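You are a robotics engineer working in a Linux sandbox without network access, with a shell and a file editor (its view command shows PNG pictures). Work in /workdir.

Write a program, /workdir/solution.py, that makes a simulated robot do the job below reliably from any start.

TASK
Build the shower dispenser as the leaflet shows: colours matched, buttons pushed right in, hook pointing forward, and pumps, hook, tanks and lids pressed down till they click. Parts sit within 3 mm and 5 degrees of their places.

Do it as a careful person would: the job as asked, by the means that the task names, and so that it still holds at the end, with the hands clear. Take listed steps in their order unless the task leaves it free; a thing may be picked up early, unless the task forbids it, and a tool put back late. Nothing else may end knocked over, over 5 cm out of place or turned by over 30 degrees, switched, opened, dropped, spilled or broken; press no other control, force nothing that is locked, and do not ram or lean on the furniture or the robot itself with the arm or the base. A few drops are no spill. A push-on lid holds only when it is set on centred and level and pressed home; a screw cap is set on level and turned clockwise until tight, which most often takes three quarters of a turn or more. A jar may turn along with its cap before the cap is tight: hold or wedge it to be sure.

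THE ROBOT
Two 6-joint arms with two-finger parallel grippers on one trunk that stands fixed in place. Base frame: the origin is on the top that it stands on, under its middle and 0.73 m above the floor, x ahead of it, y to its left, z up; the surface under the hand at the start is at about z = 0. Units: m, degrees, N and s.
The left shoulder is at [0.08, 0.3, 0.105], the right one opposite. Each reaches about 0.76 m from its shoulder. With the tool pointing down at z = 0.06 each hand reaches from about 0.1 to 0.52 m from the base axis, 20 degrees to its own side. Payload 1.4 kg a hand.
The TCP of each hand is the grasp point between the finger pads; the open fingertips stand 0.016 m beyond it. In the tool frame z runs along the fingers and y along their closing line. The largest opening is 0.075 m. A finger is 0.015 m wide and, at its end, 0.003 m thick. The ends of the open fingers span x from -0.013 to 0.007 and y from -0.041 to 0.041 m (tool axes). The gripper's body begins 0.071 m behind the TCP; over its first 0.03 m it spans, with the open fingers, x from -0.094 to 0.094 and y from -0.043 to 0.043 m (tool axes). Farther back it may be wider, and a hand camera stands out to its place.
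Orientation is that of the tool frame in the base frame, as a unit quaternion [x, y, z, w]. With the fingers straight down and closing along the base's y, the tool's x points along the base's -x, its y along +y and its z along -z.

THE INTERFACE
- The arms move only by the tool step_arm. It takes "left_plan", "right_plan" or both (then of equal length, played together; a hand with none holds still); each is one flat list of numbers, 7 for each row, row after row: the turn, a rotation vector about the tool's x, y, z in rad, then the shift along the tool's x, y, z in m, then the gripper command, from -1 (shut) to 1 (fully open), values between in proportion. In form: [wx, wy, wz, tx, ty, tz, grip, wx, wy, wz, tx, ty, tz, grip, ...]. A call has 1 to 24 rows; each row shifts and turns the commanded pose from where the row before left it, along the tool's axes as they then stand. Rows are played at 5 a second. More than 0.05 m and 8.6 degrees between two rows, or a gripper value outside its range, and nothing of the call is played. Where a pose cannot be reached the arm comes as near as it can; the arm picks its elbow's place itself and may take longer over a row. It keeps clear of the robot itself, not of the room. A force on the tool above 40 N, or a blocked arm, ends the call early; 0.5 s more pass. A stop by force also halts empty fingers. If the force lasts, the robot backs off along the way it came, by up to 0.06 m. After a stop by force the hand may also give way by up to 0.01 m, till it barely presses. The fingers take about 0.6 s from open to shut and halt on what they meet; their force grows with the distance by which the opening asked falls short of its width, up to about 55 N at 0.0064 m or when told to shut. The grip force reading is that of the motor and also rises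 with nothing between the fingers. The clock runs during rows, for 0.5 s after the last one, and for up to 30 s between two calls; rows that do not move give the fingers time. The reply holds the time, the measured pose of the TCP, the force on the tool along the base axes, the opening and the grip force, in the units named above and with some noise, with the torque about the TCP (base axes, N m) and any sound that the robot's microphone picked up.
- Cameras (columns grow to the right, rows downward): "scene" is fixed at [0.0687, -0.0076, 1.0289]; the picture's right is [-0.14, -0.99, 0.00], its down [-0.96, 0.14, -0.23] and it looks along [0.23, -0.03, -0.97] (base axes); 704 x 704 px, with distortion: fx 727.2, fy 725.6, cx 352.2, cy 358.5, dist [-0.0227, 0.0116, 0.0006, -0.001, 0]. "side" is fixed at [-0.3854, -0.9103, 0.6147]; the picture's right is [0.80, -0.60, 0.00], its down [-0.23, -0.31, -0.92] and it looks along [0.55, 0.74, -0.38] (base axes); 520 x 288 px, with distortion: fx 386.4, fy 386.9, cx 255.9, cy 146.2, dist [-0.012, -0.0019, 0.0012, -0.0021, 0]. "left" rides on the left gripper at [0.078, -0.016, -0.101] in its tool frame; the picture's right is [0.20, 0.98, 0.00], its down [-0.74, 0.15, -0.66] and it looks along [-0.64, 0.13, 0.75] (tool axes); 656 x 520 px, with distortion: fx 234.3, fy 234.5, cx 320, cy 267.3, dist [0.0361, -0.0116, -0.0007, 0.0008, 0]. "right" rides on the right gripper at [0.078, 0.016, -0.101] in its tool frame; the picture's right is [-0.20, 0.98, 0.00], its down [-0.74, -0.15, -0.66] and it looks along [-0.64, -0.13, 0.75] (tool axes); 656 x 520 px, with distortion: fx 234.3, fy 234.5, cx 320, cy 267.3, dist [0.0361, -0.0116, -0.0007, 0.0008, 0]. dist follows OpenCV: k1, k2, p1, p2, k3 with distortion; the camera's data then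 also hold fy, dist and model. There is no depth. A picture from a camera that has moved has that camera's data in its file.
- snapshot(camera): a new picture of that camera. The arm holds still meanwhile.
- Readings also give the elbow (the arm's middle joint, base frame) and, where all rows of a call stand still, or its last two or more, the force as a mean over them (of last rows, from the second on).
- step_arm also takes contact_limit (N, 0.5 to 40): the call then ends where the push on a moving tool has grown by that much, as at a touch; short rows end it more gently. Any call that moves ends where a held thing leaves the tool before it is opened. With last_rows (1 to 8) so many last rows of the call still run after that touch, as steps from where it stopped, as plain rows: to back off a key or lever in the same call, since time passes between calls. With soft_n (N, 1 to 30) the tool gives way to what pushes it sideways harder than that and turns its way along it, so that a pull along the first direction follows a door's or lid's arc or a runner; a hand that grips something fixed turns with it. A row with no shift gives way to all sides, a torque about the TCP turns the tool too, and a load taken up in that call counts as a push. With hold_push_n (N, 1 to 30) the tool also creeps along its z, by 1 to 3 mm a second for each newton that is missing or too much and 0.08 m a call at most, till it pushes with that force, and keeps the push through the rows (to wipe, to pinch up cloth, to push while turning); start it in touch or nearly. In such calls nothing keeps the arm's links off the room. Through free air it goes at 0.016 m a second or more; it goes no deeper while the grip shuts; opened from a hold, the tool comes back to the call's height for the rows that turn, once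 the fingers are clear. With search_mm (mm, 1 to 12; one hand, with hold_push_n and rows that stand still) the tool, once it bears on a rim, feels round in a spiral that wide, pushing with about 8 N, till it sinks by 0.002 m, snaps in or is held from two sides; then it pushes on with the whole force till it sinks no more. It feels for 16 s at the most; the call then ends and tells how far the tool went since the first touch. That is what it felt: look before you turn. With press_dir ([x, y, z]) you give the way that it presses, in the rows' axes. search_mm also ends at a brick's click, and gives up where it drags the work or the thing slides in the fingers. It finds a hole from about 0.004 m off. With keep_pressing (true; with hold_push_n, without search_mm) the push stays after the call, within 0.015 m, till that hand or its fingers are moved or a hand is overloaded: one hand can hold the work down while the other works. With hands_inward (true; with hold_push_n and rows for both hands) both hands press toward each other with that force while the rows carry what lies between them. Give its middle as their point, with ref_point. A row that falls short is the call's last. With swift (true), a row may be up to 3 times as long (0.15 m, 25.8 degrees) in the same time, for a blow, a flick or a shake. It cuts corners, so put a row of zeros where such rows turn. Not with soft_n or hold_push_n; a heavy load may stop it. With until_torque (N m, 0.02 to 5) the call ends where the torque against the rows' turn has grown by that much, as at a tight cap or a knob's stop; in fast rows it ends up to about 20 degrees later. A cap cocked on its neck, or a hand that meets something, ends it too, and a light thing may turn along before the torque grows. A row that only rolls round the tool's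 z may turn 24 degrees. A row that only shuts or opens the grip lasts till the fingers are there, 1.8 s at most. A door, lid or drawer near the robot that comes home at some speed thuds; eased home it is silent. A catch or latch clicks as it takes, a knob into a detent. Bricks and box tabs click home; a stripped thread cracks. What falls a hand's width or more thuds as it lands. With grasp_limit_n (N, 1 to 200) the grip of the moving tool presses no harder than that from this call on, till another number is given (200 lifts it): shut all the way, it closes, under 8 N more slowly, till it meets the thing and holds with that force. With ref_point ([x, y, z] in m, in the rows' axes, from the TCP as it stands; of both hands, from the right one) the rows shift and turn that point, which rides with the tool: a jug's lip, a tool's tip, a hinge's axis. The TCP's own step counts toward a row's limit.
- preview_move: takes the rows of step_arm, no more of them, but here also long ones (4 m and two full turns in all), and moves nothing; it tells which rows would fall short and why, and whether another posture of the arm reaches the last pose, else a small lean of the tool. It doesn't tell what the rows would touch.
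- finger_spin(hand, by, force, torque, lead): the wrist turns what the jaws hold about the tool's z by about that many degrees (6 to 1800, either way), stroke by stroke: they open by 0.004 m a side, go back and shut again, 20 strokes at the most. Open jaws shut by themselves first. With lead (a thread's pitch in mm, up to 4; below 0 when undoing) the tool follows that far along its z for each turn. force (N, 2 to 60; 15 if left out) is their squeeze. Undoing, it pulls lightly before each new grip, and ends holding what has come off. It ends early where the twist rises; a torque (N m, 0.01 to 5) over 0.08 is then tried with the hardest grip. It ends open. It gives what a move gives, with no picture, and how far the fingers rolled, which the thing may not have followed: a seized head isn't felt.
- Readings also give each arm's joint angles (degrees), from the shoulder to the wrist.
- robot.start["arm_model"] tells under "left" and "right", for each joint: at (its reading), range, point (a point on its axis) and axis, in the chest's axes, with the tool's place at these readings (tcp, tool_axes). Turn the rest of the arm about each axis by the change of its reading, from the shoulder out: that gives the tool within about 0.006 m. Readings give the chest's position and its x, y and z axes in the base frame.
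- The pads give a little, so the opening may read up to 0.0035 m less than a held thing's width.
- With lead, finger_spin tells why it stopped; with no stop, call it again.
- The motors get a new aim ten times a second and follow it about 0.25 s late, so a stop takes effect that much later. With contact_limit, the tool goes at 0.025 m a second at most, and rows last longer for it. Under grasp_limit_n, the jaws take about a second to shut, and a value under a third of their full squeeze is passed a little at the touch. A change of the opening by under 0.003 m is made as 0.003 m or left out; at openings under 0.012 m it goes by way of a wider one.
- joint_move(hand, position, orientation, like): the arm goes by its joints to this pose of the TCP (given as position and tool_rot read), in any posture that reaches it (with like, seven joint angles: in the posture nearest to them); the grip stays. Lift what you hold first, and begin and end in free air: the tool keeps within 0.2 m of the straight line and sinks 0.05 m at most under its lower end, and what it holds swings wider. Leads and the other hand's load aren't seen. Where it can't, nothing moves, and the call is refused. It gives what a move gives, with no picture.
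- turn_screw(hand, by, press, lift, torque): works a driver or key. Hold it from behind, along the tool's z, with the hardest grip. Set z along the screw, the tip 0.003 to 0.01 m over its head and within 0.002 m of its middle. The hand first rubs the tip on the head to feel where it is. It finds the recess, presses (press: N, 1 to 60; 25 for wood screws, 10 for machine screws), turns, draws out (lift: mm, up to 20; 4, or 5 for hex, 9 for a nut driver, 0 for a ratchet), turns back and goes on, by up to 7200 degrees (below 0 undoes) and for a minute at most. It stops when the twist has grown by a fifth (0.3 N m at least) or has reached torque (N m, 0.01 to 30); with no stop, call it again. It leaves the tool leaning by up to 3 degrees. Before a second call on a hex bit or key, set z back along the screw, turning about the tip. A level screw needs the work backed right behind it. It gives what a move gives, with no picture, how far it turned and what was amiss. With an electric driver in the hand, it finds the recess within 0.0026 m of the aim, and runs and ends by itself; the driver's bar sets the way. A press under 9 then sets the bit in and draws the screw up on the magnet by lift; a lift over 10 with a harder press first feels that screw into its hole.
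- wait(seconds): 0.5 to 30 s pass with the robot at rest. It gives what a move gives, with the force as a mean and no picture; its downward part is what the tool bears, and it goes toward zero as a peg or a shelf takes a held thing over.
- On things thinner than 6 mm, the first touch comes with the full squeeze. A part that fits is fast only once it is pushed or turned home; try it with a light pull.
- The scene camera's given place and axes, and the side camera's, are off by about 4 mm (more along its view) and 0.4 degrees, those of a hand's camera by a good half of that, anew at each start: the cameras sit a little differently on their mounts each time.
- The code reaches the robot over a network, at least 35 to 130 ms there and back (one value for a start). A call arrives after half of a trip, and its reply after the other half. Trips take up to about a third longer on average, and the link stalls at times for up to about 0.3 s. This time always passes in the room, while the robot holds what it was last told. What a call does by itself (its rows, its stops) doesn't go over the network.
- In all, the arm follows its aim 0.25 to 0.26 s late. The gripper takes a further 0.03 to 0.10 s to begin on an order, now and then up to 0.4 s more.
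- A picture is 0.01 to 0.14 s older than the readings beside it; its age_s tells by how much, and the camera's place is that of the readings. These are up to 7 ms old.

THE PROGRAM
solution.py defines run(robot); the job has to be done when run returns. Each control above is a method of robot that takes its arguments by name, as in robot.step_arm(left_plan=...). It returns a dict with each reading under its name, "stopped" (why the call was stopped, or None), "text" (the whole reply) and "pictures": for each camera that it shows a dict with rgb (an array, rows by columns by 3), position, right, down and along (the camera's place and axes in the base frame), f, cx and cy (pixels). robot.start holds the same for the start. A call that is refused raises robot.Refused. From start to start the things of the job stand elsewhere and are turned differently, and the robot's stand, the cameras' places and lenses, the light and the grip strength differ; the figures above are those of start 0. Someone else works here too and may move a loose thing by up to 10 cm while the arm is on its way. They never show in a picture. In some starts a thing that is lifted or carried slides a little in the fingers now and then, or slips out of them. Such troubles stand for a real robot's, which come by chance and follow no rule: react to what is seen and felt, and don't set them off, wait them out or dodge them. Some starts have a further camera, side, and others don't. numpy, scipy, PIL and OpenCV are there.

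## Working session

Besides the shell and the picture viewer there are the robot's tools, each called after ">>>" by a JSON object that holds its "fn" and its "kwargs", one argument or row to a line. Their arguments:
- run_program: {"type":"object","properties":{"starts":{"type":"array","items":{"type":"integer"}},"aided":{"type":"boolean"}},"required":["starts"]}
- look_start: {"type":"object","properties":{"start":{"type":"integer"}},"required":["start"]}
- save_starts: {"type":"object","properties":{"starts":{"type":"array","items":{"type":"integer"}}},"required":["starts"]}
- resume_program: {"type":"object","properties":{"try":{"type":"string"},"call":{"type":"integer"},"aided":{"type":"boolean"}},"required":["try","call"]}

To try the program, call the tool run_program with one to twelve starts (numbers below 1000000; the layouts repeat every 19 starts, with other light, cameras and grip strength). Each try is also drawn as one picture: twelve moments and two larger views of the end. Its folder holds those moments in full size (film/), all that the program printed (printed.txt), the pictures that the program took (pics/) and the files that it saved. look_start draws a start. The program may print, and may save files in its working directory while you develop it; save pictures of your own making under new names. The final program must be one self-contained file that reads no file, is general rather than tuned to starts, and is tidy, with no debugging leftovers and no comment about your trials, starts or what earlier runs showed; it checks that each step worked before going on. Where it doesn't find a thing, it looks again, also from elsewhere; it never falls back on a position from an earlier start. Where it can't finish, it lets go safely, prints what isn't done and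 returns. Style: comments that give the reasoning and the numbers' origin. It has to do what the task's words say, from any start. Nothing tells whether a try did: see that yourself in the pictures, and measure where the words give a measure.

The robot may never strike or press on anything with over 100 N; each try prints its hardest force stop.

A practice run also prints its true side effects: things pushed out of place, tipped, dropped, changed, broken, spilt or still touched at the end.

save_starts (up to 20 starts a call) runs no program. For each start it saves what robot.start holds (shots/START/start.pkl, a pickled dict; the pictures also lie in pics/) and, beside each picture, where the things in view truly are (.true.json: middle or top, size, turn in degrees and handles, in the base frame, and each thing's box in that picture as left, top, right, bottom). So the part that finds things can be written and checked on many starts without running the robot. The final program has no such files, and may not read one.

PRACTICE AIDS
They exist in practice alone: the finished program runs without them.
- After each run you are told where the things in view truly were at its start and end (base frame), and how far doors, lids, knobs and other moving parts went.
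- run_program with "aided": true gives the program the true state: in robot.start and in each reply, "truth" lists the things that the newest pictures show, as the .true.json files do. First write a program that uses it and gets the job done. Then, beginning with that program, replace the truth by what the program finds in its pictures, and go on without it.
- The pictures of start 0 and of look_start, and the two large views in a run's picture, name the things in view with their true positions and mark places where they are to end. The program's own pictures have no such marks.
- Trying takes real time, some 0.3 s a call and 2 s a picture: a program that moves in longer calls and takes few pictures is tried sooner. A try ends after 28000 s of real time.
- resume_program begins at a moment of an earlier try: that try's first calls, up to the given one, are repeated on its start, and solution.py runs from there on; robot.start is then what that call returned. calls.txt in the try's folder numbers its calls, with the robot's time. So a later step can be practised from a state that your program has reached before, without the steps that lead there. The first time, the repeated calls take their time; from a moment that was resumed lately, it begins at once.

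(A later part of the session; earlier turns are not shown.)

```bash
cd /workdir; ls shots | wc -l; ls shots | tr '\n' ' '; echo; ls dev | tr '\n' ' '; echo; cat dev/scenes.py; cat dev/load.py; cat src/e_kit.py | sed -n 1,140p
```

```text
19
0 1 10 11 12 13 14 15 16 17 18 2 3 4 5 6 7 8 9 
__pycache__ bodyt.py build.py cal1.pkl cal14.pkl cal6.pkl cam0.py cams.pkl cams2.pkl cams3.pkl coll.pkl collp.pkl colours.pkl det.py fit0.py ghost.py hands.py hands2.py hands3.py hands_button.pkl hands_hook.pkl hands_lid.pkl hands_pump.pkl hands_tank.pkl hookv.pkl hshow.py kin0.py lids.pkl lint.py load.py looks.py mkhands.py mklids.py mkscenes.py mkseats.py mont.py mounts.pkl moved.py pm.py rec.py replay.py rob1.py scenes.pkl scenes.py seats.pkl seats.py slides.py stats.py sub.py t1.py t10.py t11.py t12.py t13.py t14.py t15.py t16.py t17.py t18.py t19.py t2.py t20.py t21.py t22.py t23.py t24.py t25.py t26.py t27.py t28.py t29.py t3.py t30.py t31.py t32.py t33.py t34.py t35.py t36.py t37.py t38.py t39.py t4.py t40.py t41.py t42.py t43.py t44.py t45.py t46.py t47.py t48.py t49.py t5.py t50.py t51.py t52.py t53.py t54.py t55.py t56.py t57.py t58.py t59.py t5b.py t6.py t60.py t61.py t62.py t63.py t64.py t65.py t66.py t67.py t68.py t69.py t7.py t70.py t71.py t72.py t73.py t74.py t75.py t76.py t77.py t78.py t79.py t8.py t80.py t81.py t82.py t83.py t84.py t85.py t86.py t87.py t88.py t89.py t9.py tr.sh trace.py x1.py x10.py x11.py x12.py x2.py x3.py x4.py x5.py x6.py x7.py x8.py x9.py 
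"""detection on all first scene pictures"""
from load import *
from multiprocessing import Pool
def one(e):
    name,p0,pic,T=e; pic=dict(pic,rgb=cv2.imdecode(pic['rgb'],1)); b=Bench(); v=View(pic,given_pose(p0))
    if not b.find_body(v): return name,'NO BODY',[]
    f=b.locate(v,spread(0.5,[5,5,8]),v.pose); v.pose=b.body@inverse(f.pose)@v.pose; b.find_surroundings(v); b.review(v,False)
    B=np.array([t for t in T if t['name']=='dispenser body'][0]['centre'])*[1,1,0]; bad=[]; sc=[]
    for p in b.parts:
        nm={'pump':'pump unit','hook':'flannel hook'}.get(p.kind.name)
        c=[t for t in T if t['name']==nm or (p.colour and t['name'].startswith(p.colour) and t['name'].endswith(p.kind.name))]
        if p.pose is None: bad.append('%s missing%s'%(p.name,'' if c else '(hidden)')); continue
        x=carry(inverse(b.body)@p.pose,np.array([[-0.0125,0,0.0015]])*(p.kind is HOOK))[0]
        e=min([length(np.array(t['centre'])-B-x) for t in c],default=9); sc.append(max(p.debug) if isinstance(p.debug,list) else p.debug)
        if e>9*MM: bad.append('%s off %.0f (%s)'%(p.name,e/MM,p.debug))
    return name,bad,sc
if __name__=='__main__':
    cv2.setNumThreads(1); S=[e for e in pickle.load(open('scenes.pkl','rb')) if len(sys.argv)<2 or any(e[0].endswith('t'+a) for a in sys.argv[1:])]
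    with Pool(2) as P: res=P.map(one,S)
    for n,bad,sc in res:
        if bad: print(n,bad)
    sc=np.concatenate([r[2] for r in res]); print(len(S),'scenes; score percentiles',np.percentile(sc,[1,5,25,50]))
import glob,os,pickle,json,time,sys
_src=''.join(open(f).read() for f in sorted(glob.glob('/workdir/src/*.py')))
open('/tmp/core_%d.py'%os.getuid(),'w').write(_src)
exec(compile(_src,'/tmp/core_%d.py'%os.getuid(),'exec'))
from mont import mont
np.set_printoptions(suppress=True,linewidth=170,precision=2)
def read_pose(r,h): return rigid(Rotation.from_quat(r[h+'_tool_rot']).as_matrix(),r[h+'_position'])
def overlay(view,items,s=2,crop=None,solids=(),gamma=0.8):
    im=cv2.resize((255*(view.rgb/255)**gamma).astype(np.uint8),None,fx=s,fy=s,interpolation=cv2.INTER_CUBIC); U=[]
    for k,(sh,T) in enumerate(items):
        _,_,px,_=view.edges(sh,T,solids); U.append(px)
        for u in px: cv2.circle(im,tuple(np.round(((u+.5)*s-.5)*16).astype(int)),14,(255,0,0) if k==0 else (255,255,0),-1,cv2.LINE_AA,4)
    if crop and len(U[0]):
        c=(U[0].min(0)+U[0].max(0))/2*s; x,y=np.clip(c-crop/2,0,np.array(im.shape[1::-1])-crop).astype(int); im=im[y:y+crop,x:x+crop]
    return im
def sixs(v): return '['+' '.join('%6.2f'%a for a in np.r_[v[:3]/DEG,v[3:]/MM])+']'
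def tracing():
    """call as: exec(tracing())"""
    return "import rec,load,glob\nexec(open('/workdir/dev/trace.py').read(),vars(load))\nfrom load import *\nfrom load import _tr,_job"


# --------------------------------------------------------------------------
# The kit: how each kind of part can lie, can be held, and goes in.
# --------------------------------------------------------------------------

PAD = 10 * MM  # the spot of the pads that is put on a part, along the tool's z
UPRIGHT, ON_BACK, UPSIDE_DOWN = about(Y, np.array([0, 90, 180]) * DEG)
ON_LEFT, ON_RIGHT = about(X, np.array([-90, 90]) * DEG)
FLIPS = spin(np.pi * np.array([0 * X, X, Y, Z]))  # the turns after which a box fills the same room


class Kind:
    """Lengths are given in mm, and turns in degrees.

    boxes:  corners of the boxes that the part fills, its main one first
    twins:  the turns that leave it the same
    rests:  how it can lie, each with the turn about z after which that repeats, and a cost
            for being set down so: none for the usual ways, much for those that it only falls in
    grips:  closing axis, point between the pads, and a cost for being less good
    seat:   its middle when home, in the body's frame, with y counted from its column
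    way:    the direction in which it goes in
    travel: how far it goes in
    entries: the ways to put it in, the best first: how much of its travel it goes in
            the fingers, and the points by which it comes, counted back from the mouth
    stays:  how far it must be in to stay when it is let go
    slack:  how far beside its seat the play and the chamfers still guide it in
    """

    def __init__(self, name, shape, boxes, twins, rests, grips, seat, way, travel, entries, stays, slack):
        self.name, self.shape, self.twins, self.rests = name, shape, twins, rests
        self.corners = shape(COLOURS[0]).corners
        self.boxes = [box(*corners) for corners in boxes]
        self.half, self.way = self.boxes[0][1], way
        self.seat, self.travel = np.multiply(seat, MM), travel * MM
        self.stays, self.slack = stays * MM, slack * MM
        self.entries = [(depth * MM, np.multiply(lead, MM)) for depth, lead in entries]
        self.nose = way * (abs(way) @ self.half)  # the middle of the end that goes in first
        self.balls = np.vstack([self.fill(*one) for one in self.boxes])
        holds, known = [], np.zeros((0, 4, 4))
        for axis, point, cost in grips:
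            facing = rigid(np.array([np.cross(axis, np.roll(axis, 1)), axis, np.roll(axis, 1)]).T)
            width = 2 * self.half @ abs(axis)
            for angle in np.arange(0, 360, 10) * DEG:
                grasp = shift(np.multiply(point, MM)) @ facing @ about(Y, angle) @ shift(-PAD * Z)
                gaps = box_gaps(carry(grasp, hand_points(width + 2 * MM)), HAND_BALLS[:, 3], self.boxes)
                if gaps.min() > 0.5 * MM and (abs(known - grasp).max((1, 2)) > 1e-4).all():
                    holds.append((grasp, width, cost))
                    known = np.vstack([known, twins @ grasp])
        self.grasps, self.widths, self.costs = (np.array(column) for column in zip(*holds))

    @staticmethod
    def fill(pose, half):
        """Balls that fill a box."""
        count = np.ceil(half / (14 * MM))
        middles = np.array(list(itertools.product(*((2 * np.arange(n) + 1) / n - 1 for n in count))))
        return np.c_[carry(pose, middles * half), np.full(len(middles), 0.85 * length(half / count))]

    def nearest_rest(self, pose):
        """The part's own axis that would point up if it settled from a pose, and that rest's cost."""
        ups = np.array([rest[2, :3] @ twin[:3, :3].T for rest, *_ in self.rests for twin in self.twins])
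        best = (ups @ pose[2, :3]).argmax()
        return ups[best], self.rests[best // len(self.twins)][2]

    def lying(self, rest, period, step):
        """It rests this way at the origin, turned in steps."""
        return shift(-carry(rest, self.corners)[:, 2].min() * Z) @ about(Z, np.arange(0, period, step) * DEG) @ rest


def turns(count):
    return about(Z, np.arange(count) * 2 * np.pi / count)


PUMP = Kind("pump", lambda _: pump_shape(), [([-12, -12, -23], [12, 12, 23])], turns(24),
            rests=[(ON_BACK, 360, 0), (UPRIGHT, 1, 0)],
            grips=[(X, (0, 0, 0), 0), (Z, (0, 0, 0), 0.5), (-Z, (0, 0, 0), 0.5)],
            seat=(HOLE_X, 0, 55), way=-Z, travel=30, entries=[(10, [(0, 0, 25)])], stays=5, slack=2)
BUTTON = Kind("button", button_shape, [([-19, -18, -11], [19, 18, 11])], FLIPS,
              rests=[(UPRIGHT, 180, 0), (ON_BACK, 180, 0.1), (ON_LEFT, 180, 0.1)],
              grips=[(Y, (-12, 0, 0), 0), (Y, (-14, 0, 5), 0.6), (Y, (-16, 0, 8), 1.5),
                     (X, (0, 0, 0), 0), (Z, (0, 0, 0), 0.1)],
              seat=(-37.5, 0, WINDOW_Z - 0.4), way=X, travel=22, stays=11.5, slack=1.7,
              entries=[(depth, [(-back, 0, 0), (-back, 0, 25)]) for depth, back in ((19, 17), (16, 10), (14, 9))])
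HOOK = Kind("hook", lambda _: hook_shape(),
            [([-12, -8, -22], [12, 8, 22]), ([-33, -3, 9], [-12, 3, 15]), ([-37, -3, 9], [-28, 3, 25])],
            turns(1), rests=[(ON_LEFT, 360, 0), (ON_RIGHT, 360, 0), (UPRIGHT, 360, 0), (ON_BACK, 360, 0.1),
                             (about(Y, -58 * DEG), 360, np.inf), (about(Y, 176 * DEG), 360, np.inf)],  # on its wire
            grips=[(way * axis, point, cost) for way in (1, -1) for axis, point, cost in
                   ((Y, (0, 0, 8), 0), (X, (0, 3, -3), 0.1), (X, (0, -3, -3), 0.1), (Z, (2, 0, 0), 0.2))],
            seat=(SLOT[0], SLOT[1], 60), way=-Z, travel=24, stays=4, slack=1.5,
            entries=[(depth, [(0, 0, 25)]) for depth in (14, 8)])
# Let go on its slot's rim, the hook falls forward between the rims till its wire is on the deck.
TOPPLED = shift(np.array([-7, 0, 14.4]) * MM) @ about(Y, -40 * DEG)
TANK = Kind("tank", tank_shape, [([-27, -27, -47.5], [27, 27, 47.5])], turns(4),
            rests=[(ON_BACK, 360, 0), (UPRIGHT, 90, 0), (UPSIDE_DOWN, 90, 0.1)],
            grips=[(X, (0, 0, z), cost) for z, cost in ((-28, 0.2), (-8, 0.05), (12, 0), (32, 0.05))],
            seat=(HOLE_X, 0, DECK + 47.5), way=-Z, travel=16, stays=8, slack=4,
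            # The arm may sag by 8 mm on the way, and the tank's edge must pass over the nozzle.
            entries=[(16, [(-12, 0, high), (-65, 0, high + 6)]) for high in (20, 12)])
LID = Kind("lid", lid_shape, [([-27, -27, -9], [27, 27, 9])], turns(4),
           rests=[(UPRIGHT, 90, 0), (UPSIDE_DOWN, 90, np.inf), (ON_BACK, 360, 6)],
           grips=[(X, (0, 0, 6), 0), (X, (0, 0, 0), 1.5)],
           seat=(HOLE_X, 0, DECK + 98), way=-Z, travel=6, entries=[(4, [(0, 0, 22)])], stays=2, slack=2.3)
STEPS = (PUMP, BUTTON, HOOK, TANK, LID)  # the leaflet's order; its step 1 stands in the jig


class Part:
    def __init__(self, kind, colour=None):
        self.kind, self.colour, self.shape = kind, colour, kind.shape(colour)
        self.name = f"{colour} {kind.name}" if colour else kind.name
        self.pose = None     # None while it is held or not found
        self.seat = None     # the seat that it has been put into
        self.home = self.held = self.handled = self.jolted = False
        self.bias = 0        # how much better a button must look turned by 90 degrees to be believed so
        self.attempts = self.presses = 0
        self.felt = 0        # how proud of its seat it felt at the last push

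    def askew(self):
        """By how much it is turned in its seat. Only a tank can be, as it sits on a round nozzle."""
        return untwist(inverse(self.seat) @ self.pose)[2] * (self.kind is TANK)

    def seen_in(self, seat, pose):
        """If it has toppled there, it counts as loose, and is taken anew."""
        self.pose, self.seat = pose, seat if between(seat[:3, 2], pose[:3, 2]) < 20 * DEG else None

    def arrive(self):
        self.home, self.pose = True, self.seat @ about(Z, self.askew())

    def boxes(self):
        return [(self.pose @ pose, half) for pose, half in self.kind.boxes]

    def corners(self):
        return carry(self.pose, self.shape.corners)
```

```bash
cd /workdir; ls runs/030_start1133 | head -20; ls runs/030_start1133/pics | sed -n 1,60p | tr '\n' ' '; cat dev/looks.py; cat dev/rec.py; cat dev/trace.py | head -80
```

```text
calls.txt
film
film.png
log.pkl
log1.pkl
log2.pkl
log3.pkl
log4.pkl
pics
printed.txt
solution.py
st
trace.txt
000_left.json 000_left.png 000_right.json 000_right.png 000_scene.json 000_scene.png 000_side.json 000_side.png 009_scene.json 009_scene.png 013_left.json 013_left.png 016_left.json 016_left.png 021_left.json 021_left.png 027_left.json 027_left.png 034_right.json 034_right.png 038_right.json 038_right.png 044_right.json 044_right.png 048_right.json 048_right.png 053_scene.json 053_scene.png 057_right.json 057_right.png 060_right.json 060_right.png 067_left.json 067_left.png 071_left.json 071_left.png 076_right.json 076_right.png 081_right.json 081_right.png 085_right.json 085_right.png 091_right.json 091_right.png 095_scene.json 095_scene.png 096_scene.json 096_scene.png 099_right.json 099_right.png 102_right.json 102_right.png 108_left.json 108_left.png 111_left.json 111_left.png 116_right.json 116_right.png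 118_right.json 118_right.png """python3 looks.py RUN n1 n2 ... : redo these looks with the present code (n = number of the snapshot call)"""
from load import *
import rec,load
exec(open('trace.py').read(),vars(load)); from load import *; from load import _tr,_job
def redo(d,n,L=None):
    R=rec.Replay(d) if L is None else L; R.n=n-1; _tr[:]=[None,R]
    job=load_state(R,f'{d}/st/look_{n-1}.pkl'); load.save_state=lambda *a:None
    return job,job.looker,job.look(job.looker)
def show(job,arm,v,s=1.5,crop=None):
    b=job.bench; items=[(BODY,b.body)]+[(p.shape,p.pose) for p in b.others()]
    im=overlay(v,items,s,gamma=0.7); so=v.solids; v.solids=placed(finger_shape(arm.gap),arm.tool(),-0.5*MM)
    for sh,P,col in ([(arm.part.shape,arm.tool()@inverse(arm.grasp),(0,255,255))] if arm.part else [])+[(finger_shape(arm.gap),arm.tool(),(0,255,0))]:
        for u in v.edges(sh,P)[2]: cv2.circle(im,tuple(np.round(((u+.5)*s-.5)*16).astype(int)),14,col,-1,cv2.LINE_AA,4)
    v.solids=so
    if crop:
        c=v.project(carry(arm.tool(),np.array([[0,0,0.01]])))[0]*s; x,y=np.clip(c-crop/2,0,np.array(im.shape[1::-1])-crop).astype(int); im=im[y:y+crop,x:x+crop]
    return im
if __name__=='__main__':
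    d=sys.argv[1]; R=rec.Replay(d); ims=[]; ns=[int(a) for a in sys.argv[2:] if a.isdigit()]; zoom='z' in sys.argv
    for n in ns: ims.append(show(*redo(d,n,R),*((2.5,600) if zoom else (1.4,None))))
    mont(ims,3 if zoom else 2,'../v/a.png',ns)
"""dev wrapper: records every call, and can replay them."""
import pickle,cv2,numpy as np,os,time
def pack(r):
    r=dict(r)
    if 'pictures' in r: r['pictures']={c:dict(p,rgb=cv2.imencode('.png',p['rgb'],[cv2.IMWRITE_PNG_COMPRESSION,1])[1]) for c,p in r['pictures'].items()}
    return r
def unpack(r):
    r=dict(r)
    if 'pictures' in r: r['pictures']={c:dict(p,rgb=cv2.imdecode(p['rgb'],1)) for c,p in r['pictures'].items()}
    return r
class Rec:
    def __init__(s,robot,n0=0):
        s.robot=robot; s.start=robot.start; s.Refused=robot.Refused; s.f=open('log.pkl','wb'); s.n=n0; s.last=robot.start; s.truth=robot.start.get('truth'); s.time=0; s.k_=0
        s.put(('start',{'n0':n0},pack(robot.start)))
    def put(s,x):
        if s.f.tell()>25e6: s.k=getattr(s,'k_',0)+1; s.k_=s.k; s.f.close(); s.f=open('log%d.pkl'%s.k,'wb')
        pickle.dump(x,s.f); s.f.flush()
    def __getattr__(s,name):
        if name.startswith('__'): raise AttributeError(name)
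        def call(**k):
            r=getattr(s.robot,name)(**k); s.n+=1; s.put((name,k,pack(r)))
            if 'left_position' in r: s.last=r; s.time=r['time']
            if r.get('truth'): s.truth=r['truth']
            return r
        return call
def load_log(d):
    L=[]
    for k in range(99):
        p=os.path.join(d,'log%s.pkl'%(k or ''))
        if not os.path.exists(p): break
        f=open(p,'rb')
        while True:
            try: L.append(pickle.load(f))
            except Exception: break
    return L
class End(BaseException): pass
class Replay:
    class Refused(Exception): pass
    def __init__(s,d,n=0,stop=None):
        s.L=load_log(d); s.start=unpack(s.L[0][2]); s.n0=s.L[0][1].get('n0',0); s.n=s.n0; s.stop=stop or len(s.L)-1+s.n0; s.last=s.start; s.truth=s.start.get('truth'); s.time=0
    def __getattr__(s,name):
        if name.startswith('__'): raise AttributeError(name)
        def call(**k):
            if s.n>=s.stop: raise End('end')
            s.n+=1; nm,kk,r=s.L[s.n-s.n0]
            if nm!=name or set(k)!=set(kk): raise End(f'call {s.n} differs: {nm} {list(kk)} vs {name} {list(k)}')
            if 'left_position' in r: s.last=r; s.time=r['time']
            if r.get('truth'): s.truth=r['truth']
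            return unpack(r)
        return call
import os,pickle,time,traceback,functools
from rec import Rec
np.set_printoptions(suppress=True,linewidth=200,precision=2)
def sixs(v): return '['+' '.join('%5.2f'%a for a in np.r_[v[:3]/DEG,v[3:]/MM])+']'
_tr=[None,None]
def T(*a):
    r=_tr[1]; line=('%4d %6.1f '%(r.n,r.time) if r is not None else '')+' '.join(str(x) for x in a)
    if _tr[0] is None: print(line)
    else: _tr[0].write(line+'\n'); _tr[0].flush()
def wrap(cls,name,before=None,after=None):
    f=getattr(cls,name)
    @functools.wraps(f)
    def g(*a,**k):
        c=before(*a,**k) if before else None; t=time.process_time()
        r=f(*a,**k)
        if after: after(r,c,time.process_time()-t,*a,**k)
        return r
    setattr(cls,name,g)
_loc=[]
wrap(Bench,'locate',after=lambda r,c,t,*a:_loc.append(r))
wrap(Job,'register',before=lambda s,arm,v:(_loc.clear(),arm.tool())[1],after=lambda r,c,t,s,arm,v:T('  reg',arm.hand,r,'%.2f/%d x%d'%(_loc[-1].score,_loc[-1].count,len(_loc)),sixs(untwist(inverse(c)@arm.tool())),'%.1fs'%t))
def true_of(p,P):
    """the true entry nearest to pose P, with its centre in the program's frame"""
    R=_tr[1]
    if R is None or not R.truth: return None
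    nm={'pump':'pump unit','hook':'flannel hook'}.get(p.kind.name)
    c=[t for t in R.truth if t['name']==nm or (p.colour and t['name'].startswith(p.colour) and t['name'].endswith(p.kind.name))]
    B=[t for t in R.start['truth'] if t['name']=='dispenser body'][0]['centre']
    ctr=carry(inverse(_job[0].bench.board)@P,np.array([[-0.0125,0,0.0015]])*(p.kind is HOOK))[0]
    c=[(np.array(t['centre'])-[B[0],B[1],0],t) for t in c]
    if not c: return None
    x,t=min(c,key=lambda a:length(a[0]-ctr))
    return 'true %s tilt %s yaw %s, est-true %s'%(np.round(x/MM),t['tilt'],t['yaw'],np.round((ctr-x)/MM,1))
_job=[None]
def rel(P): return sixs(untwist(inverse(_job[0].bench.board)@P))
def pstr(P): P=inverse(_job[0].bench.board)@P; return '%s up%s'%(np.round(P[:3,3]/MM),np.round(P[2,:3],2))
wrap(Job,'find_in_hand',before=lambda s,arm,v,f:arm.grasp,after=lambda r,c,t,s,arm,v,f:T('  hand %.2f/%d'%(s.debug.score,s.debug.count),sixs(untwist(shift(-PAD*Z)@inverse(arm.grasp)@c@shift(PAD*Z))),'gap %.1f'%(arm.gap/MM)))
wrap(Job,'look',after=lambda r,c,t,s,arm,*a,**k:arm.part is not None and T('   ',true_of(arm.part,arm.tool()@inverse(arm.grasp))))
wrap(Arm,'settle',before=lambda s,*a:_tr[1].n,after=lambda r,c,t,s,g,b,ax,p,w:T('  settle x%d'%(_tr[1].n-c),'%.1f'%(s.aside(g,ax,p)/MM),sixs(untwist(inverse(g)@s.tool()))))
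wrap(Arm,'nose_in',after=lambda r,c,t,s,g,*a:T('  glide',(s.tool()[:3,3]-g[:3,3])/MM,'F',s.force))
wrap(Arm,'set_fingers',after=lambda r,c,t,s,g,**k:T('  fingers %.1f -> %.1f'%(g/MM,s.gap/MM),_tr[1].last[s.hand+'_grip_force']))
wrap(Plan,'pick',after=lambda r,c,t,s,*a,**k:T(' pick',s.part.name,pstr(s.part.pose),'cost %.1f'%r[0],r[1].hand,'lean %.0f'%(np.arccos(np.clip(-r[2][2,2],-1,1))/DEG),'w%.0f'%(s.kind.widths[r[3]]/MM),'%.1fs'%t,true_of(s.part,s.part.pose)))
wrap(Plan,'place',after=lambda r,c,t,s,arm:T(' place','SEAT%.0f'%(r.depth/MM) if r.seat is not None else 'stage',pstr(r.pose),'lean %.0f'%(np.arccos(np.clip(-(r.pose@arm.grasp)[2,2],-1,1))/DEG)))
wrap(Bench,'review',after=lambda r,c,t,s,v,close:T('  review',close,'lost',[p.name for p in r],'missing',[p.name for p in s.parts if p.pose is None and not p.held],'%.1fs'%t))
def odd(r):
    return ' | '.join(l for l in r['text'].split('\n') if not l.startswith(('time','left_','right_','chest','left joints','right joints','truth','stops so far','head pan')))
wrap(Arm,'take',after=lambda r,c,t,s,rep:odd(rep) and _tr[1] is not None and T('  TEXT',odd(rep)[:400]))
def save_state(job,arm=None):
    R=job.robot; parts=job.bench.parts
    os.makedirs('st',exist_ok=True); st=dict(arm=None if arm is None else job.arms.index(arm),scene=job.scene,rng=job.rng,bench={k:v for k,v in vars(job.bench).items() if k not in('parts','debug')},
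        parts=[{k:v for k,v in vars(p).items() if k not in('kind','shape','debug')} for p in parts],
        arms=[{k:(parts.index(v) if k=='part' and v is not None else v) for k,v in vars(a).items() if k!='robot'} for a in job.arms],start=R.start.get('truth'))
    pickle.dump(st,open('st/%s_%d.pkl'%('state' if arm is None else 'look',R.n),'wb'))
def load_state(R,path):
    st=pickle.load(open(path,'rb')); job=Job.__new__(Job); job.robot=R; job.bench=Bench(); job.scene=st['scene']; job.rng=st['rng']; job.searches=job.setbacks=0
    vars(job.bench).update(st['bench']); job.bench.board=st['bench'].get('board',job.bench.body)
    for p,d in zip(job.bench.parts,st['parts']): vars(p).update(d)
    job.arms=[]
    for d in st['arms']:
        a=Arm.__new__(Arm); a.pops=a.unseen=a.landings=0; vars(a).update(d); a.robot=R
        if a.part is not None: a.part=job.bench.parts[a.part]
        job.arms.append(a)
    for a,o in zip(job.arms,job.arms[::-1]): a.neighbour=o.outline(o.parked)
    R.start=dict(R.start,truth=st['start']); _job[0]=job; job.looker=None if st.get('arm') is None else job.arms[st['arm']]
    return job
wrap(Job,'look',before=lambda s,arm,*a,**k:save_state(s,arm))
wrap(Arm,'bear',after=lambda r,c,t,s,g,w,p,F:T('  bear %.0f'%length(F),(carry(s.tool(),p[None])-carry(g,p[None]))[0]/MM,'F',s.force,'lag %.1f'%(abs(s.aim-s.q).max()/DEG)))
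wrap(Job,'measure',after=lambda r,c,t,s,p,v:T('  measure %.1f %.2f/%d'%(r/MM,s.debug.score,s.debug.count),sixs(untwist(inverse(p.seat)@p.pose)),true_of(p,p.pose)))
wrap(Job,'sink',before=lambda s,arm,st,*a:T(' gate',sixs(untwist(inverse(shift(st.out*(st.depth+3*MM))@a[0]@inverse(arm.grasp))@arm.tool()@inverse(arm.grasp)))),after=lambda r,c,t,s,arm,st,*a:T(' sink',r,((arm.tool()@inverse(arm.grasp))[:3,3]-st.pose[:3,3])/MM))
wrap(Job,'best_push',after=lambda r,c,t,s,p:T(' push',p.name,r.arm.hand,'cost %.1f lean %.0f'%(r.cost,between(r.tool[:3,2],-Z)/DEG),'%.1fs'%t))
wrap(Job,'look_at',before=lambda s,spot,*a:T(' look_at',np.round(carry(inverse(s.bench.body),spot[None])[0]/MM)))
wrap(Job,'pursue',before=lambda s,plan,cost:cost+plan.part.attempts>7 and T(' unblock',plan.part.name,'%.1f'%cost))
wrap(Job,'shove',before=lambda s,p,arm,poses,by:T('SHOVE',p.name,pstr(p.pose),arm.hand,by/MM))
wrap(Bench,'on_top',after=lambda r,c,t,s,v,p:T(' on_top',p.name,p.pose is not None,s.debug and ('%.2f/%d %s'%(s.debug.score,s.debug.count,pstr(s.debug.pose)),true_of(p,s.debug.pose))))
wrap(Part,'arrive',after=lambda r,c,t,s:T('HOME',s.name,true_of(s,s.pose)))
wrap(Job,'report',before=lambda s,tr:T('TROUBLE',tr,'' if isinstance(tr,Trouble) else traceback.format_exc()))
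wrap(Job,'advance',before=lambda s,w:(save_state(s),T('ADVANCE',[p.name for p in w])))
wrap(Bench,'follow_body',after=lambda r,c,t,s,v:(s.body is not s.board or s.debug[1].score>s.debug[0].score+0.04) and T('  BODY',s.body is not s.board,'%.2f %.2f'%(s.debug[0].score,s.debug[1].score),rel(s.debug[1].pose@shift(0.012*Z))))
```

```bash
cd /workdir; cat src/c_vision.py
```

```text
# --------------------------------------------------------------------------
# Vision: fitting a shape's edges to pictures.
# --------------------------------------------------------------------------

def soft(value, width):
    return 1 / (1 + np.exp(np.clip(-value / width, -20, 20)))


def sample(image, pixels):
    """Bilinear look-up of an n x m array of pixels."""
    return cv2.remap(image, pixels.astype(np.float32), None, cv2.INTER_LINEAR,
                     borderMode=cv2.BORDER_REPLICATE)


def given_pose(picture):
    axes = np.array([picture["right"], picture["down"], picture["along"]]).T
    return rigid(Rotation.from_matrix(axes).as_matrix(), picture["position"])


class View:
    """A picture, its camera's pose, and how much each pixel has each look."""

    def __init__(self, picture, pose, solids=()):
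        self.pose, self.solids = pose, list(solids)
        self.rgb = picture["rgb"].astype(np.float32)
        self.focal = np.array([picture["f"], picture.get("fy", picture["f"])])
        self.centre = np.array([picture["cx"], picture["cy"]])
        self.lens = np.array(picture.get("dist", np.zeros(5)), float)
        self.size = np.array(self.rgb.shape[1::-1])
        # Ratios of the channels stay put when the light changes. As logarithms
        # (red / green, blue / green), the board is at (0.31, -0.16).
        red, green, blue = np.log(cv2.GaussianBlur(self.rgb, (0, 0), 0.7) + 8).transpose(2, 0, 1)
        u, v, level = red - green, blue - green, (red + green + blue) / 3
        board = (abs(u - 0.31) < 0.12) & (abs(v + 0.16) < 0.12) & (abs(level - 4.45) < 0.45)
        middle = 4.5
        if board.mean() > 0.02:
            u, v = u - np.median(u[board]) + 0.31, v - np.median(v[board]) - 0.16
            middle = np.median(level[board])
        # The limits lie between white (0.05, 0) and each colour with the lamp's glare on it.
        rosy = u + 0.1 * soft(red - np.log(256), 0.01)  # where red is at its top, there is more of it
        tints = np.array([np.minimum(v - u - 0.16, -u - 0.03), np.minimum(rosy - 0.15, rosy + 1.5 * v - 0.26),
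                          np.minimum(-u, -v) - 0.06])
        grey = soft(0.23 - u + v, 0.05) * soft(-tints.max(0), 0.035)
        # A part tints the white beside it, so its own fuller colour must count for more.
        colours = list(soft(tints, 0.035) * np.clip(0.7 + tints, 0.7, 1.2))
        bright = soft(level - middle - 0.2, 0.1)
        brown = soft(u - 0.22, 0.03) * soft(-v, 0.03) * soft(middle + 0.5 - level, 0.1)
        # A pump is told from the board by its hue, and from grey things by its brightness.
        black, white = grey * (1 - bright), grey * bright
        self.looks = np.array(colours + [2 * level, -2 * level, grey, black, brown, soft(-v - 0.8, 0.05),
                                         0.8 * (black - level), 0.5 * (white + grey + level), 2 * level],
                              np.float32)
        # How much a step in brightness, either way, counts for an edge of each look.
        self.blind = 1.0 * (np.array(LOOKS) == "crease")
        self.foreign = np.zeros(self.size[::-1], np.uint8)  # where the robot's arms may show

    def project(self, points):
        local = (points - self.pose[:3, 3]) @ self.pose[:3, :3]
        flat = local[..., :2] / np.maximum(local[..., 2:], 0.01)
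        x, y = flat[..., 0], flat[..., 1]
        k1, k2, p1, p2, k3 = self.lens
        r2 = np.minimum(x * x + y * y, 3.6)  # the lens model folds back beyond the corners
        gain = 1 + r2 * (k1 + r2 * (k2 + r2 * k3))
        bent = np.stack([x * gain + 2 * p1 * x * y + p2 * (r2 + 2 * x * x),
                         y * gain + 2 * p2 * x * y + p1 * (r2 + 2 * y * y)], -1)
        return bent * self.focal + self.centre

    def at_height(self, pixels, z):
        """Where the rays of these pixels meet a level plane."""
        flat = cv2.undistortPoints(((pixels - self.centre) / self.focal).reshape(-1, 1, 2),
                                   np.eye(3), self.lens)[:, 0]
        rays = np.c_[flat, np.ones(len(flat))] @ self.pose[:3, :3].T
        eye = self.pose[:3, 3]
        return eye + rays * ((z - eye[2]) / np.minimum(rays[:, 2], -1e-3))[:, None]

    def scale(self, point):
        """Pixels per metre at a point."""
        return self.focal[0] / np.maximum((point - self.pose[:3, 3]) @ self.pose[:3, 2], 0.03)

    def outline(self, corners):
        """A mask of what a convex thing with these corners covers."""
        pairs = np.array(list(itertools.combinations(corners, 2)))
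        points = np.linspace(pairs[:, 0], pairs[:, 1], 12).reshape(-1, 3)
        points = points[unit(points - self.pose[:3, 3]) @ self.pose[:3, 2] > 0.3]
        mask = np.zeros(self.size[::-1], np.uint8)
        if len(points) > 2:
            cv2.fillConvexPoly(mask, cv2.convexHull(np.rint(self.project(points)).astype(np.int32)), 1)
        return mask

    def blobs(self, look, z, allowed, least=0.5):
        """Patches of a look, laid on a level plane: their points and areas."""
        mask = (self.looks[LOOKS.index(look)] > least).astype(np.uint8) & allowed
        mask = cv2.morphologyEx(mask, cv2.MORPH_OPEN, np.ones((3, 3), np.uint8))
        for contour in cv2.findContours(mask, cv2.RETR_LIST, cv2.CHAIN_APPROX_NONE)[0]:
            if cv2.contourArea(contour, oriented=True) < 0:  # the others are holes
                points = self.at_height(contour[:, 0].astype(float), z)
                yield points, cv2.contourArea(points[:, :2].astype(np.float32))

    def sees(self, points, solids=()):
        """Which points are in the picture, with no solid in front of them."""
        pixels, eye = self.project(points), self.pose[:3, 3]
        seen = ((pixels > 3) & (pixels < self.size - 4)).all(1)
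        seen &= (points - eye) @ self.pose[:3, 2] > 0.02
        for planes in self.solids + list(solids):
            start = planes[:, :3] @ eye + planes[:, 3]
            rate = (points[seen] - eye) @ planes[:, :3].T
            share = -start / np.where(abs(rate) < 1e-12, 1e-12, rate)
            enter = np.where(rate < 0, share, 0).max(1)
            leave = np.where(rate >= 0, share, 1).min(1)
            seen[seen] = np.maximum(enter, 0) >= np.minimum(leave, 1)
        return seen

    def edges(self, shape, pose, solids=()):
        """The edge samples in sight: numbers, points, pixels and inward normals."""
        to_eye = unit(carry(inverse(pose), self.pose[None, :3, 3]) - shape.points)
        least = np.where(shape.hidden.any(1), 0, 0.15)  # marks blur at a grazing angle
        # An edge seen end on covers few pixels, so it keeps only as few of its samples.
        kept = np.arange(len(least)) * 0.618 % 1 < 1.25 * across(shape.along, to_eye)
        facing = (shape.face * to_eye).sum(1)
        if shape.chrome and not self.blind.all():  # by its hue, a face that mirrors the board is board
            kept &= shape.hidden.any(1) | ((2 * facing[:, None] * shape.face - to_eye) @ pose[2, :3] > 0)
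        index = np.flatnonzero(kept & (facing > least) & ((shape.hidden * to_eye).sum(1) <= 0))
        points = carry(pose, shape.points[index])
        seen = self.sees(points, list(solids) + placed(shape, pose, -0.4 * MM))
        index, points = index[seen], points[seen]
        pixels = self.project(points)
        along, inward = (self.project(points + 1e-4 * way[index] @ pose[:3, :3].T) - pixels
                         for way in (shape.along, shape.inward))
        normals = unit(along[:, ::-1] * [-1, 1])
        return index, points, pixels, normals * np.sign((normals * inward).sum(1))[:, None]

    def contrast(self, looks, pixels, normals, reach):
        """How much more of its look lies inside each edge than outside it."""
        inner, outer = (np.clip(np.rint(pixels + way * reach * normals), 0, self.size - 1).astype(int)
                        for way in (1, -1))
        step = self.looks[looks, inner[..., 1], inner[..., 0]] - self.looks[looks, outer[..., 1], outer[..., 0]]
        if self.blind[looks].any():
            plain = self.looks[-1, inner[..., 1], inner[..., 0]] - self.looks[-1, outer[..., 1], outer[..., 0]]
            step = np.where(self.blind[looks], np.maximum(step, self.blind[looks] * np.minimum(abs(plain), 1)), step)
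        return np.clip(step, -0.5, 1)

    def support(self, shape, pose, solids):
        """A coarse count of the edge samples that are borne out."""
        index, _, pixels, normals = self.edges(shape, pose, solids)
        return self.contrast(shape.look[index], pixels, normals, max(2, 2.5 * MM * self.scale(pose[:3, 3]))).sum()

    def search(self, looks, pixels, normals, reach):
        """The offset of the best edge along each normal, and its strength (0 to 1)."""
        offsets = np.arange(-round(2 * reach), round(2 * reach) + 1) / 2
        line = pixels[:, None] + offsets[:, None] * normals[:, None]
        across = normals[:, None]
        step = length(sample(self.rgb, line + across / 2) - sample(self.rgb, line - across / 2))
        # A bright colour bleeds 2 px into a dark ground, but a narrow mark must be sampled nearer.
        match = np.sort([self.contrast(looks[:, None], line, across, r) for r in (1.6, 2.6, 3.6)], 0)[1:].mean(0)
        strength = np.clip(1.3 * match, 0, 1) * np.minimum(1.3 * step / (step + 10), 1)
        peak = (step[:, 1:-1] >= step[:, 2:]) & (step[:, 1:-1] > step[:, :-2])
        strength = strength[:, 1:-1] * peak
        best = (strength * np.exp(-0.5 * (offsets[1:-1] / reach) ** 2)).argmax(1)
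        row = np.arange(len(best))
        a, b, c = (step[row, best + k] for k in range(3))
        fine = np.clip(0.5 * (a - c) / np.minimum(a - 2 * b + c, -1e-6), -1, 1)
        return offsets[best + 1] + fine / 2, strength[row, best]

    def slopes(self, points, normals, frame):
        """Pixels that each edge moves along its normal for a twist in `frame`."""
        local = (points - self.pose[:3, 3]) @ self.pose[:3, :3]
        pull = normals * self.focal / local[:, 2:]
        pull = np.c_[pull, -(pull * local[:, :2]).sum(1) / local[:, 2]]
        pull = pull @ self.pose[:3, :3].T @ frame[:3, :3]
        return np.c_[np.cross(carry(inverse(frame), points), pull), pull]


def placed(shape, pose, grow=1.5 * MM):
    """A shape's solids at a pose, as planes."""
    back = inverse(pose)
    return [planes @ back - [0, 0, 0, grow] for planes in shape.solids]


@dataclass
class Fit:
    pose: np.ndarray
    score: float        # the share of the edges in sight that were found in place
    count: int          # edge samples in sight
    weight: np.ndarray  # what the pictures tell of a twist in the fit's frame (1 / covariance)

    @property
    def merit(self):
        """The edges explained, beyond the 0.3 of them that chance may give."""
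        return (self.score - 0.3) * self.count


def fit(views, shape, guess, sigma, frame=None, solids=()):
    """The pose of a shape that is off `guess` by about `sigma`, a twist in `frame`."""
    frame = shift(guess[:3, 3]) if frame is None else frame
    local = inverse(frame) @ guess
    rng = np.random.default_rng(0)

    def sightings(six):
        pose = frame @ twist(six) @ local
        found = [(view, *view.edges(shape, pose, solids)) for view in views]
        return [entry for entry in found if len(entry[1])]

    def doubt(found, sigma):
        """By how many pixels the edges may be off."""
        return max([np.sqrt(((view.slopes(points, normals, frame) * sigma) ** 2).sum(1).mean())
                    for view, _, points, _, normals in found], default=0)

    # Far off, nearest edges mislead: draw poses and keep the best, in rounds.
    six, width = np.zeros(6), sigma
    found = sightings(six)
    for _ in range(7):
        off = doubt(found, width)
        if off < 1.5:
            break
        draws = six + width * np.r_[np.zeros((1, 6)), rng.normal(size=(300, 6))]
        poses, merit = frame @ twist(draws) @ local, -0.7 * ((draws / sigma) ** 2).sum(1)
        for view, index, points, _, normals in found:
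            pick = rng.permutation(len(index))[:200]
            pixels = view.project(carry(poses, shape.points[index[pick]]))
            widest = np.maximum(5 * MM * view.scale(points[pick, None]), 5)  # within the narrower marks
            for reach in (2, np.clip(off / 2, 3, widest)):
                merit += view.contrast(shape.look[index[pick]], pixels, normals[pick], reach).sum(1) / 2
        best = draws[np.argsort(-merit)[:15]]
        six, width = best[:7].mean(0), 0.25 * width + 0.75 * best.std(0)
        found = sightings(six)

    # Then Gauss-Newton on the distances to the edges, searching ever nearer.
    weight, hits = np.zeros((6, 6)), [np.zeros(0)]
    for reach in (6, 4, 3, 2.5, 2, 2):
        if not found:
            break
        # Close by, the 0.25 mm to which a shape is known count for more than the blur.
        coarse = np.concatenate([np.hypot(0.95, 0.35 * MM * view.scale(points))
                                 for view, _, points, _, _ in found])
        reach = min(reach, 2 + 2 * doubt(found, sigma))
        slope, offset, strength = (np.concatenate(column) for column in zip(*[
            (view.slopes(points, normals, frame),
             *view.search(shape.look[index], pixels, normals, reach * np.median(coarse) ** 2))
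            for view, index, points, pixels, normals in found]))
        slope, offset, step = slope / coarse[:, None], offset / coarse, np.zeros(6)
        for _ in range(4):
            miss = offset - slope @ step
            trust = strength / (1 + (miss / (reach / 4)) ** 2) / (reach / 3) ** 2
            weight = slope.T @ (trust[:, None] * slope)
            step = np.linalg.solve(weight + np.diag(sigma ** -2.0),
                                   slope.T @ (trust * offset) - six / sigma ** 2)
        hits = [strength * np.exp(-0.5 * ((offset - slope @ step) / 0.8) ** 2)]
        six = untwist(twist(step) @ twist(six))
        found = sightings(six)
    hits = hits[0]
    return Fit(frame @ twist(six) @ local, hits.sum() / max(len(hits), 1), len(hits), weight)


def sweep(view, shape, poses, span, solids=(), ways=(X, Y)):
    """Slide a shape along two ways from each pose; the best places, likeliest first."""
    step = 3 * MM if max(span) < 0.06 else 5 * MM
    slides = np.stack(np.meshgrid(*(np.arange(-s, s + MM, step) for s in span)), -1).reshape(-1, 2)
    results = []
    for pose in poses:
        index, points, pixels, normals = view.edges(shape, pose, solids)
        if len(index) < 12:
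            continue
        pick = np.unique(np.linspace(0, len(index) - 1, 90).astype(int))
        rates = np.array([view.project(points[pick] + MM * way) - pixels[pick] for way in ways]) / MM
        moved = pixels[pick] + np.tensordot(slides, rates, 1)
        reach = max(2, step * view.scale(pose[:3, 3]))
        merit = view.contrast(shape.look[index[pick]], moved, normals[pick], reach).mean(1)
        # Of two equal matches, the one that explains more edges is the likelier.
        results.append((merit.max() * len(index) ** 0.3, shift(slides[merit.argmax()] @ ways) @ pose))
    return [pose for _, pose in sorted(results, key=lambda result: -result[0])]
```

```bash
cd /workdir/dev; python3 looks.py ../runs/030_start1133 54 87 176 266 | cut -c1-150; python3 - <<'E'
import cv2
im=cv2.imread('/workdir/runs/030_start1133/pics/053_scene.png'); print(im.shape)
cv2.imwrite('/workdir/v/b.png',cv2.resize(im,None,fx=1.3,fy=1.3,interpolation=cv2.INTER_CUBIC))
E
```

```text
  54    0.0   reg right True 0.65/195 x7 [ 0.40  0.39  0.29  1.14  0.23 -0.06] 0.4s
  87    0.0   reg right True 0.65/136 x6 [ 0.23  0.12  0.12  0.43 -0.68  0.21] 0.3s
 176    0.0   reg right True 0.76/294 x2 [-0.16 -0.31  0.18 -0.24  0.03  0.02] 0.1s
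 266    0.0   reg right False 0.01/38 x6 [ 0.16  0.14  0.06  0.17 -1.18  0.57] 0.1s
(704, 704, 3)
```

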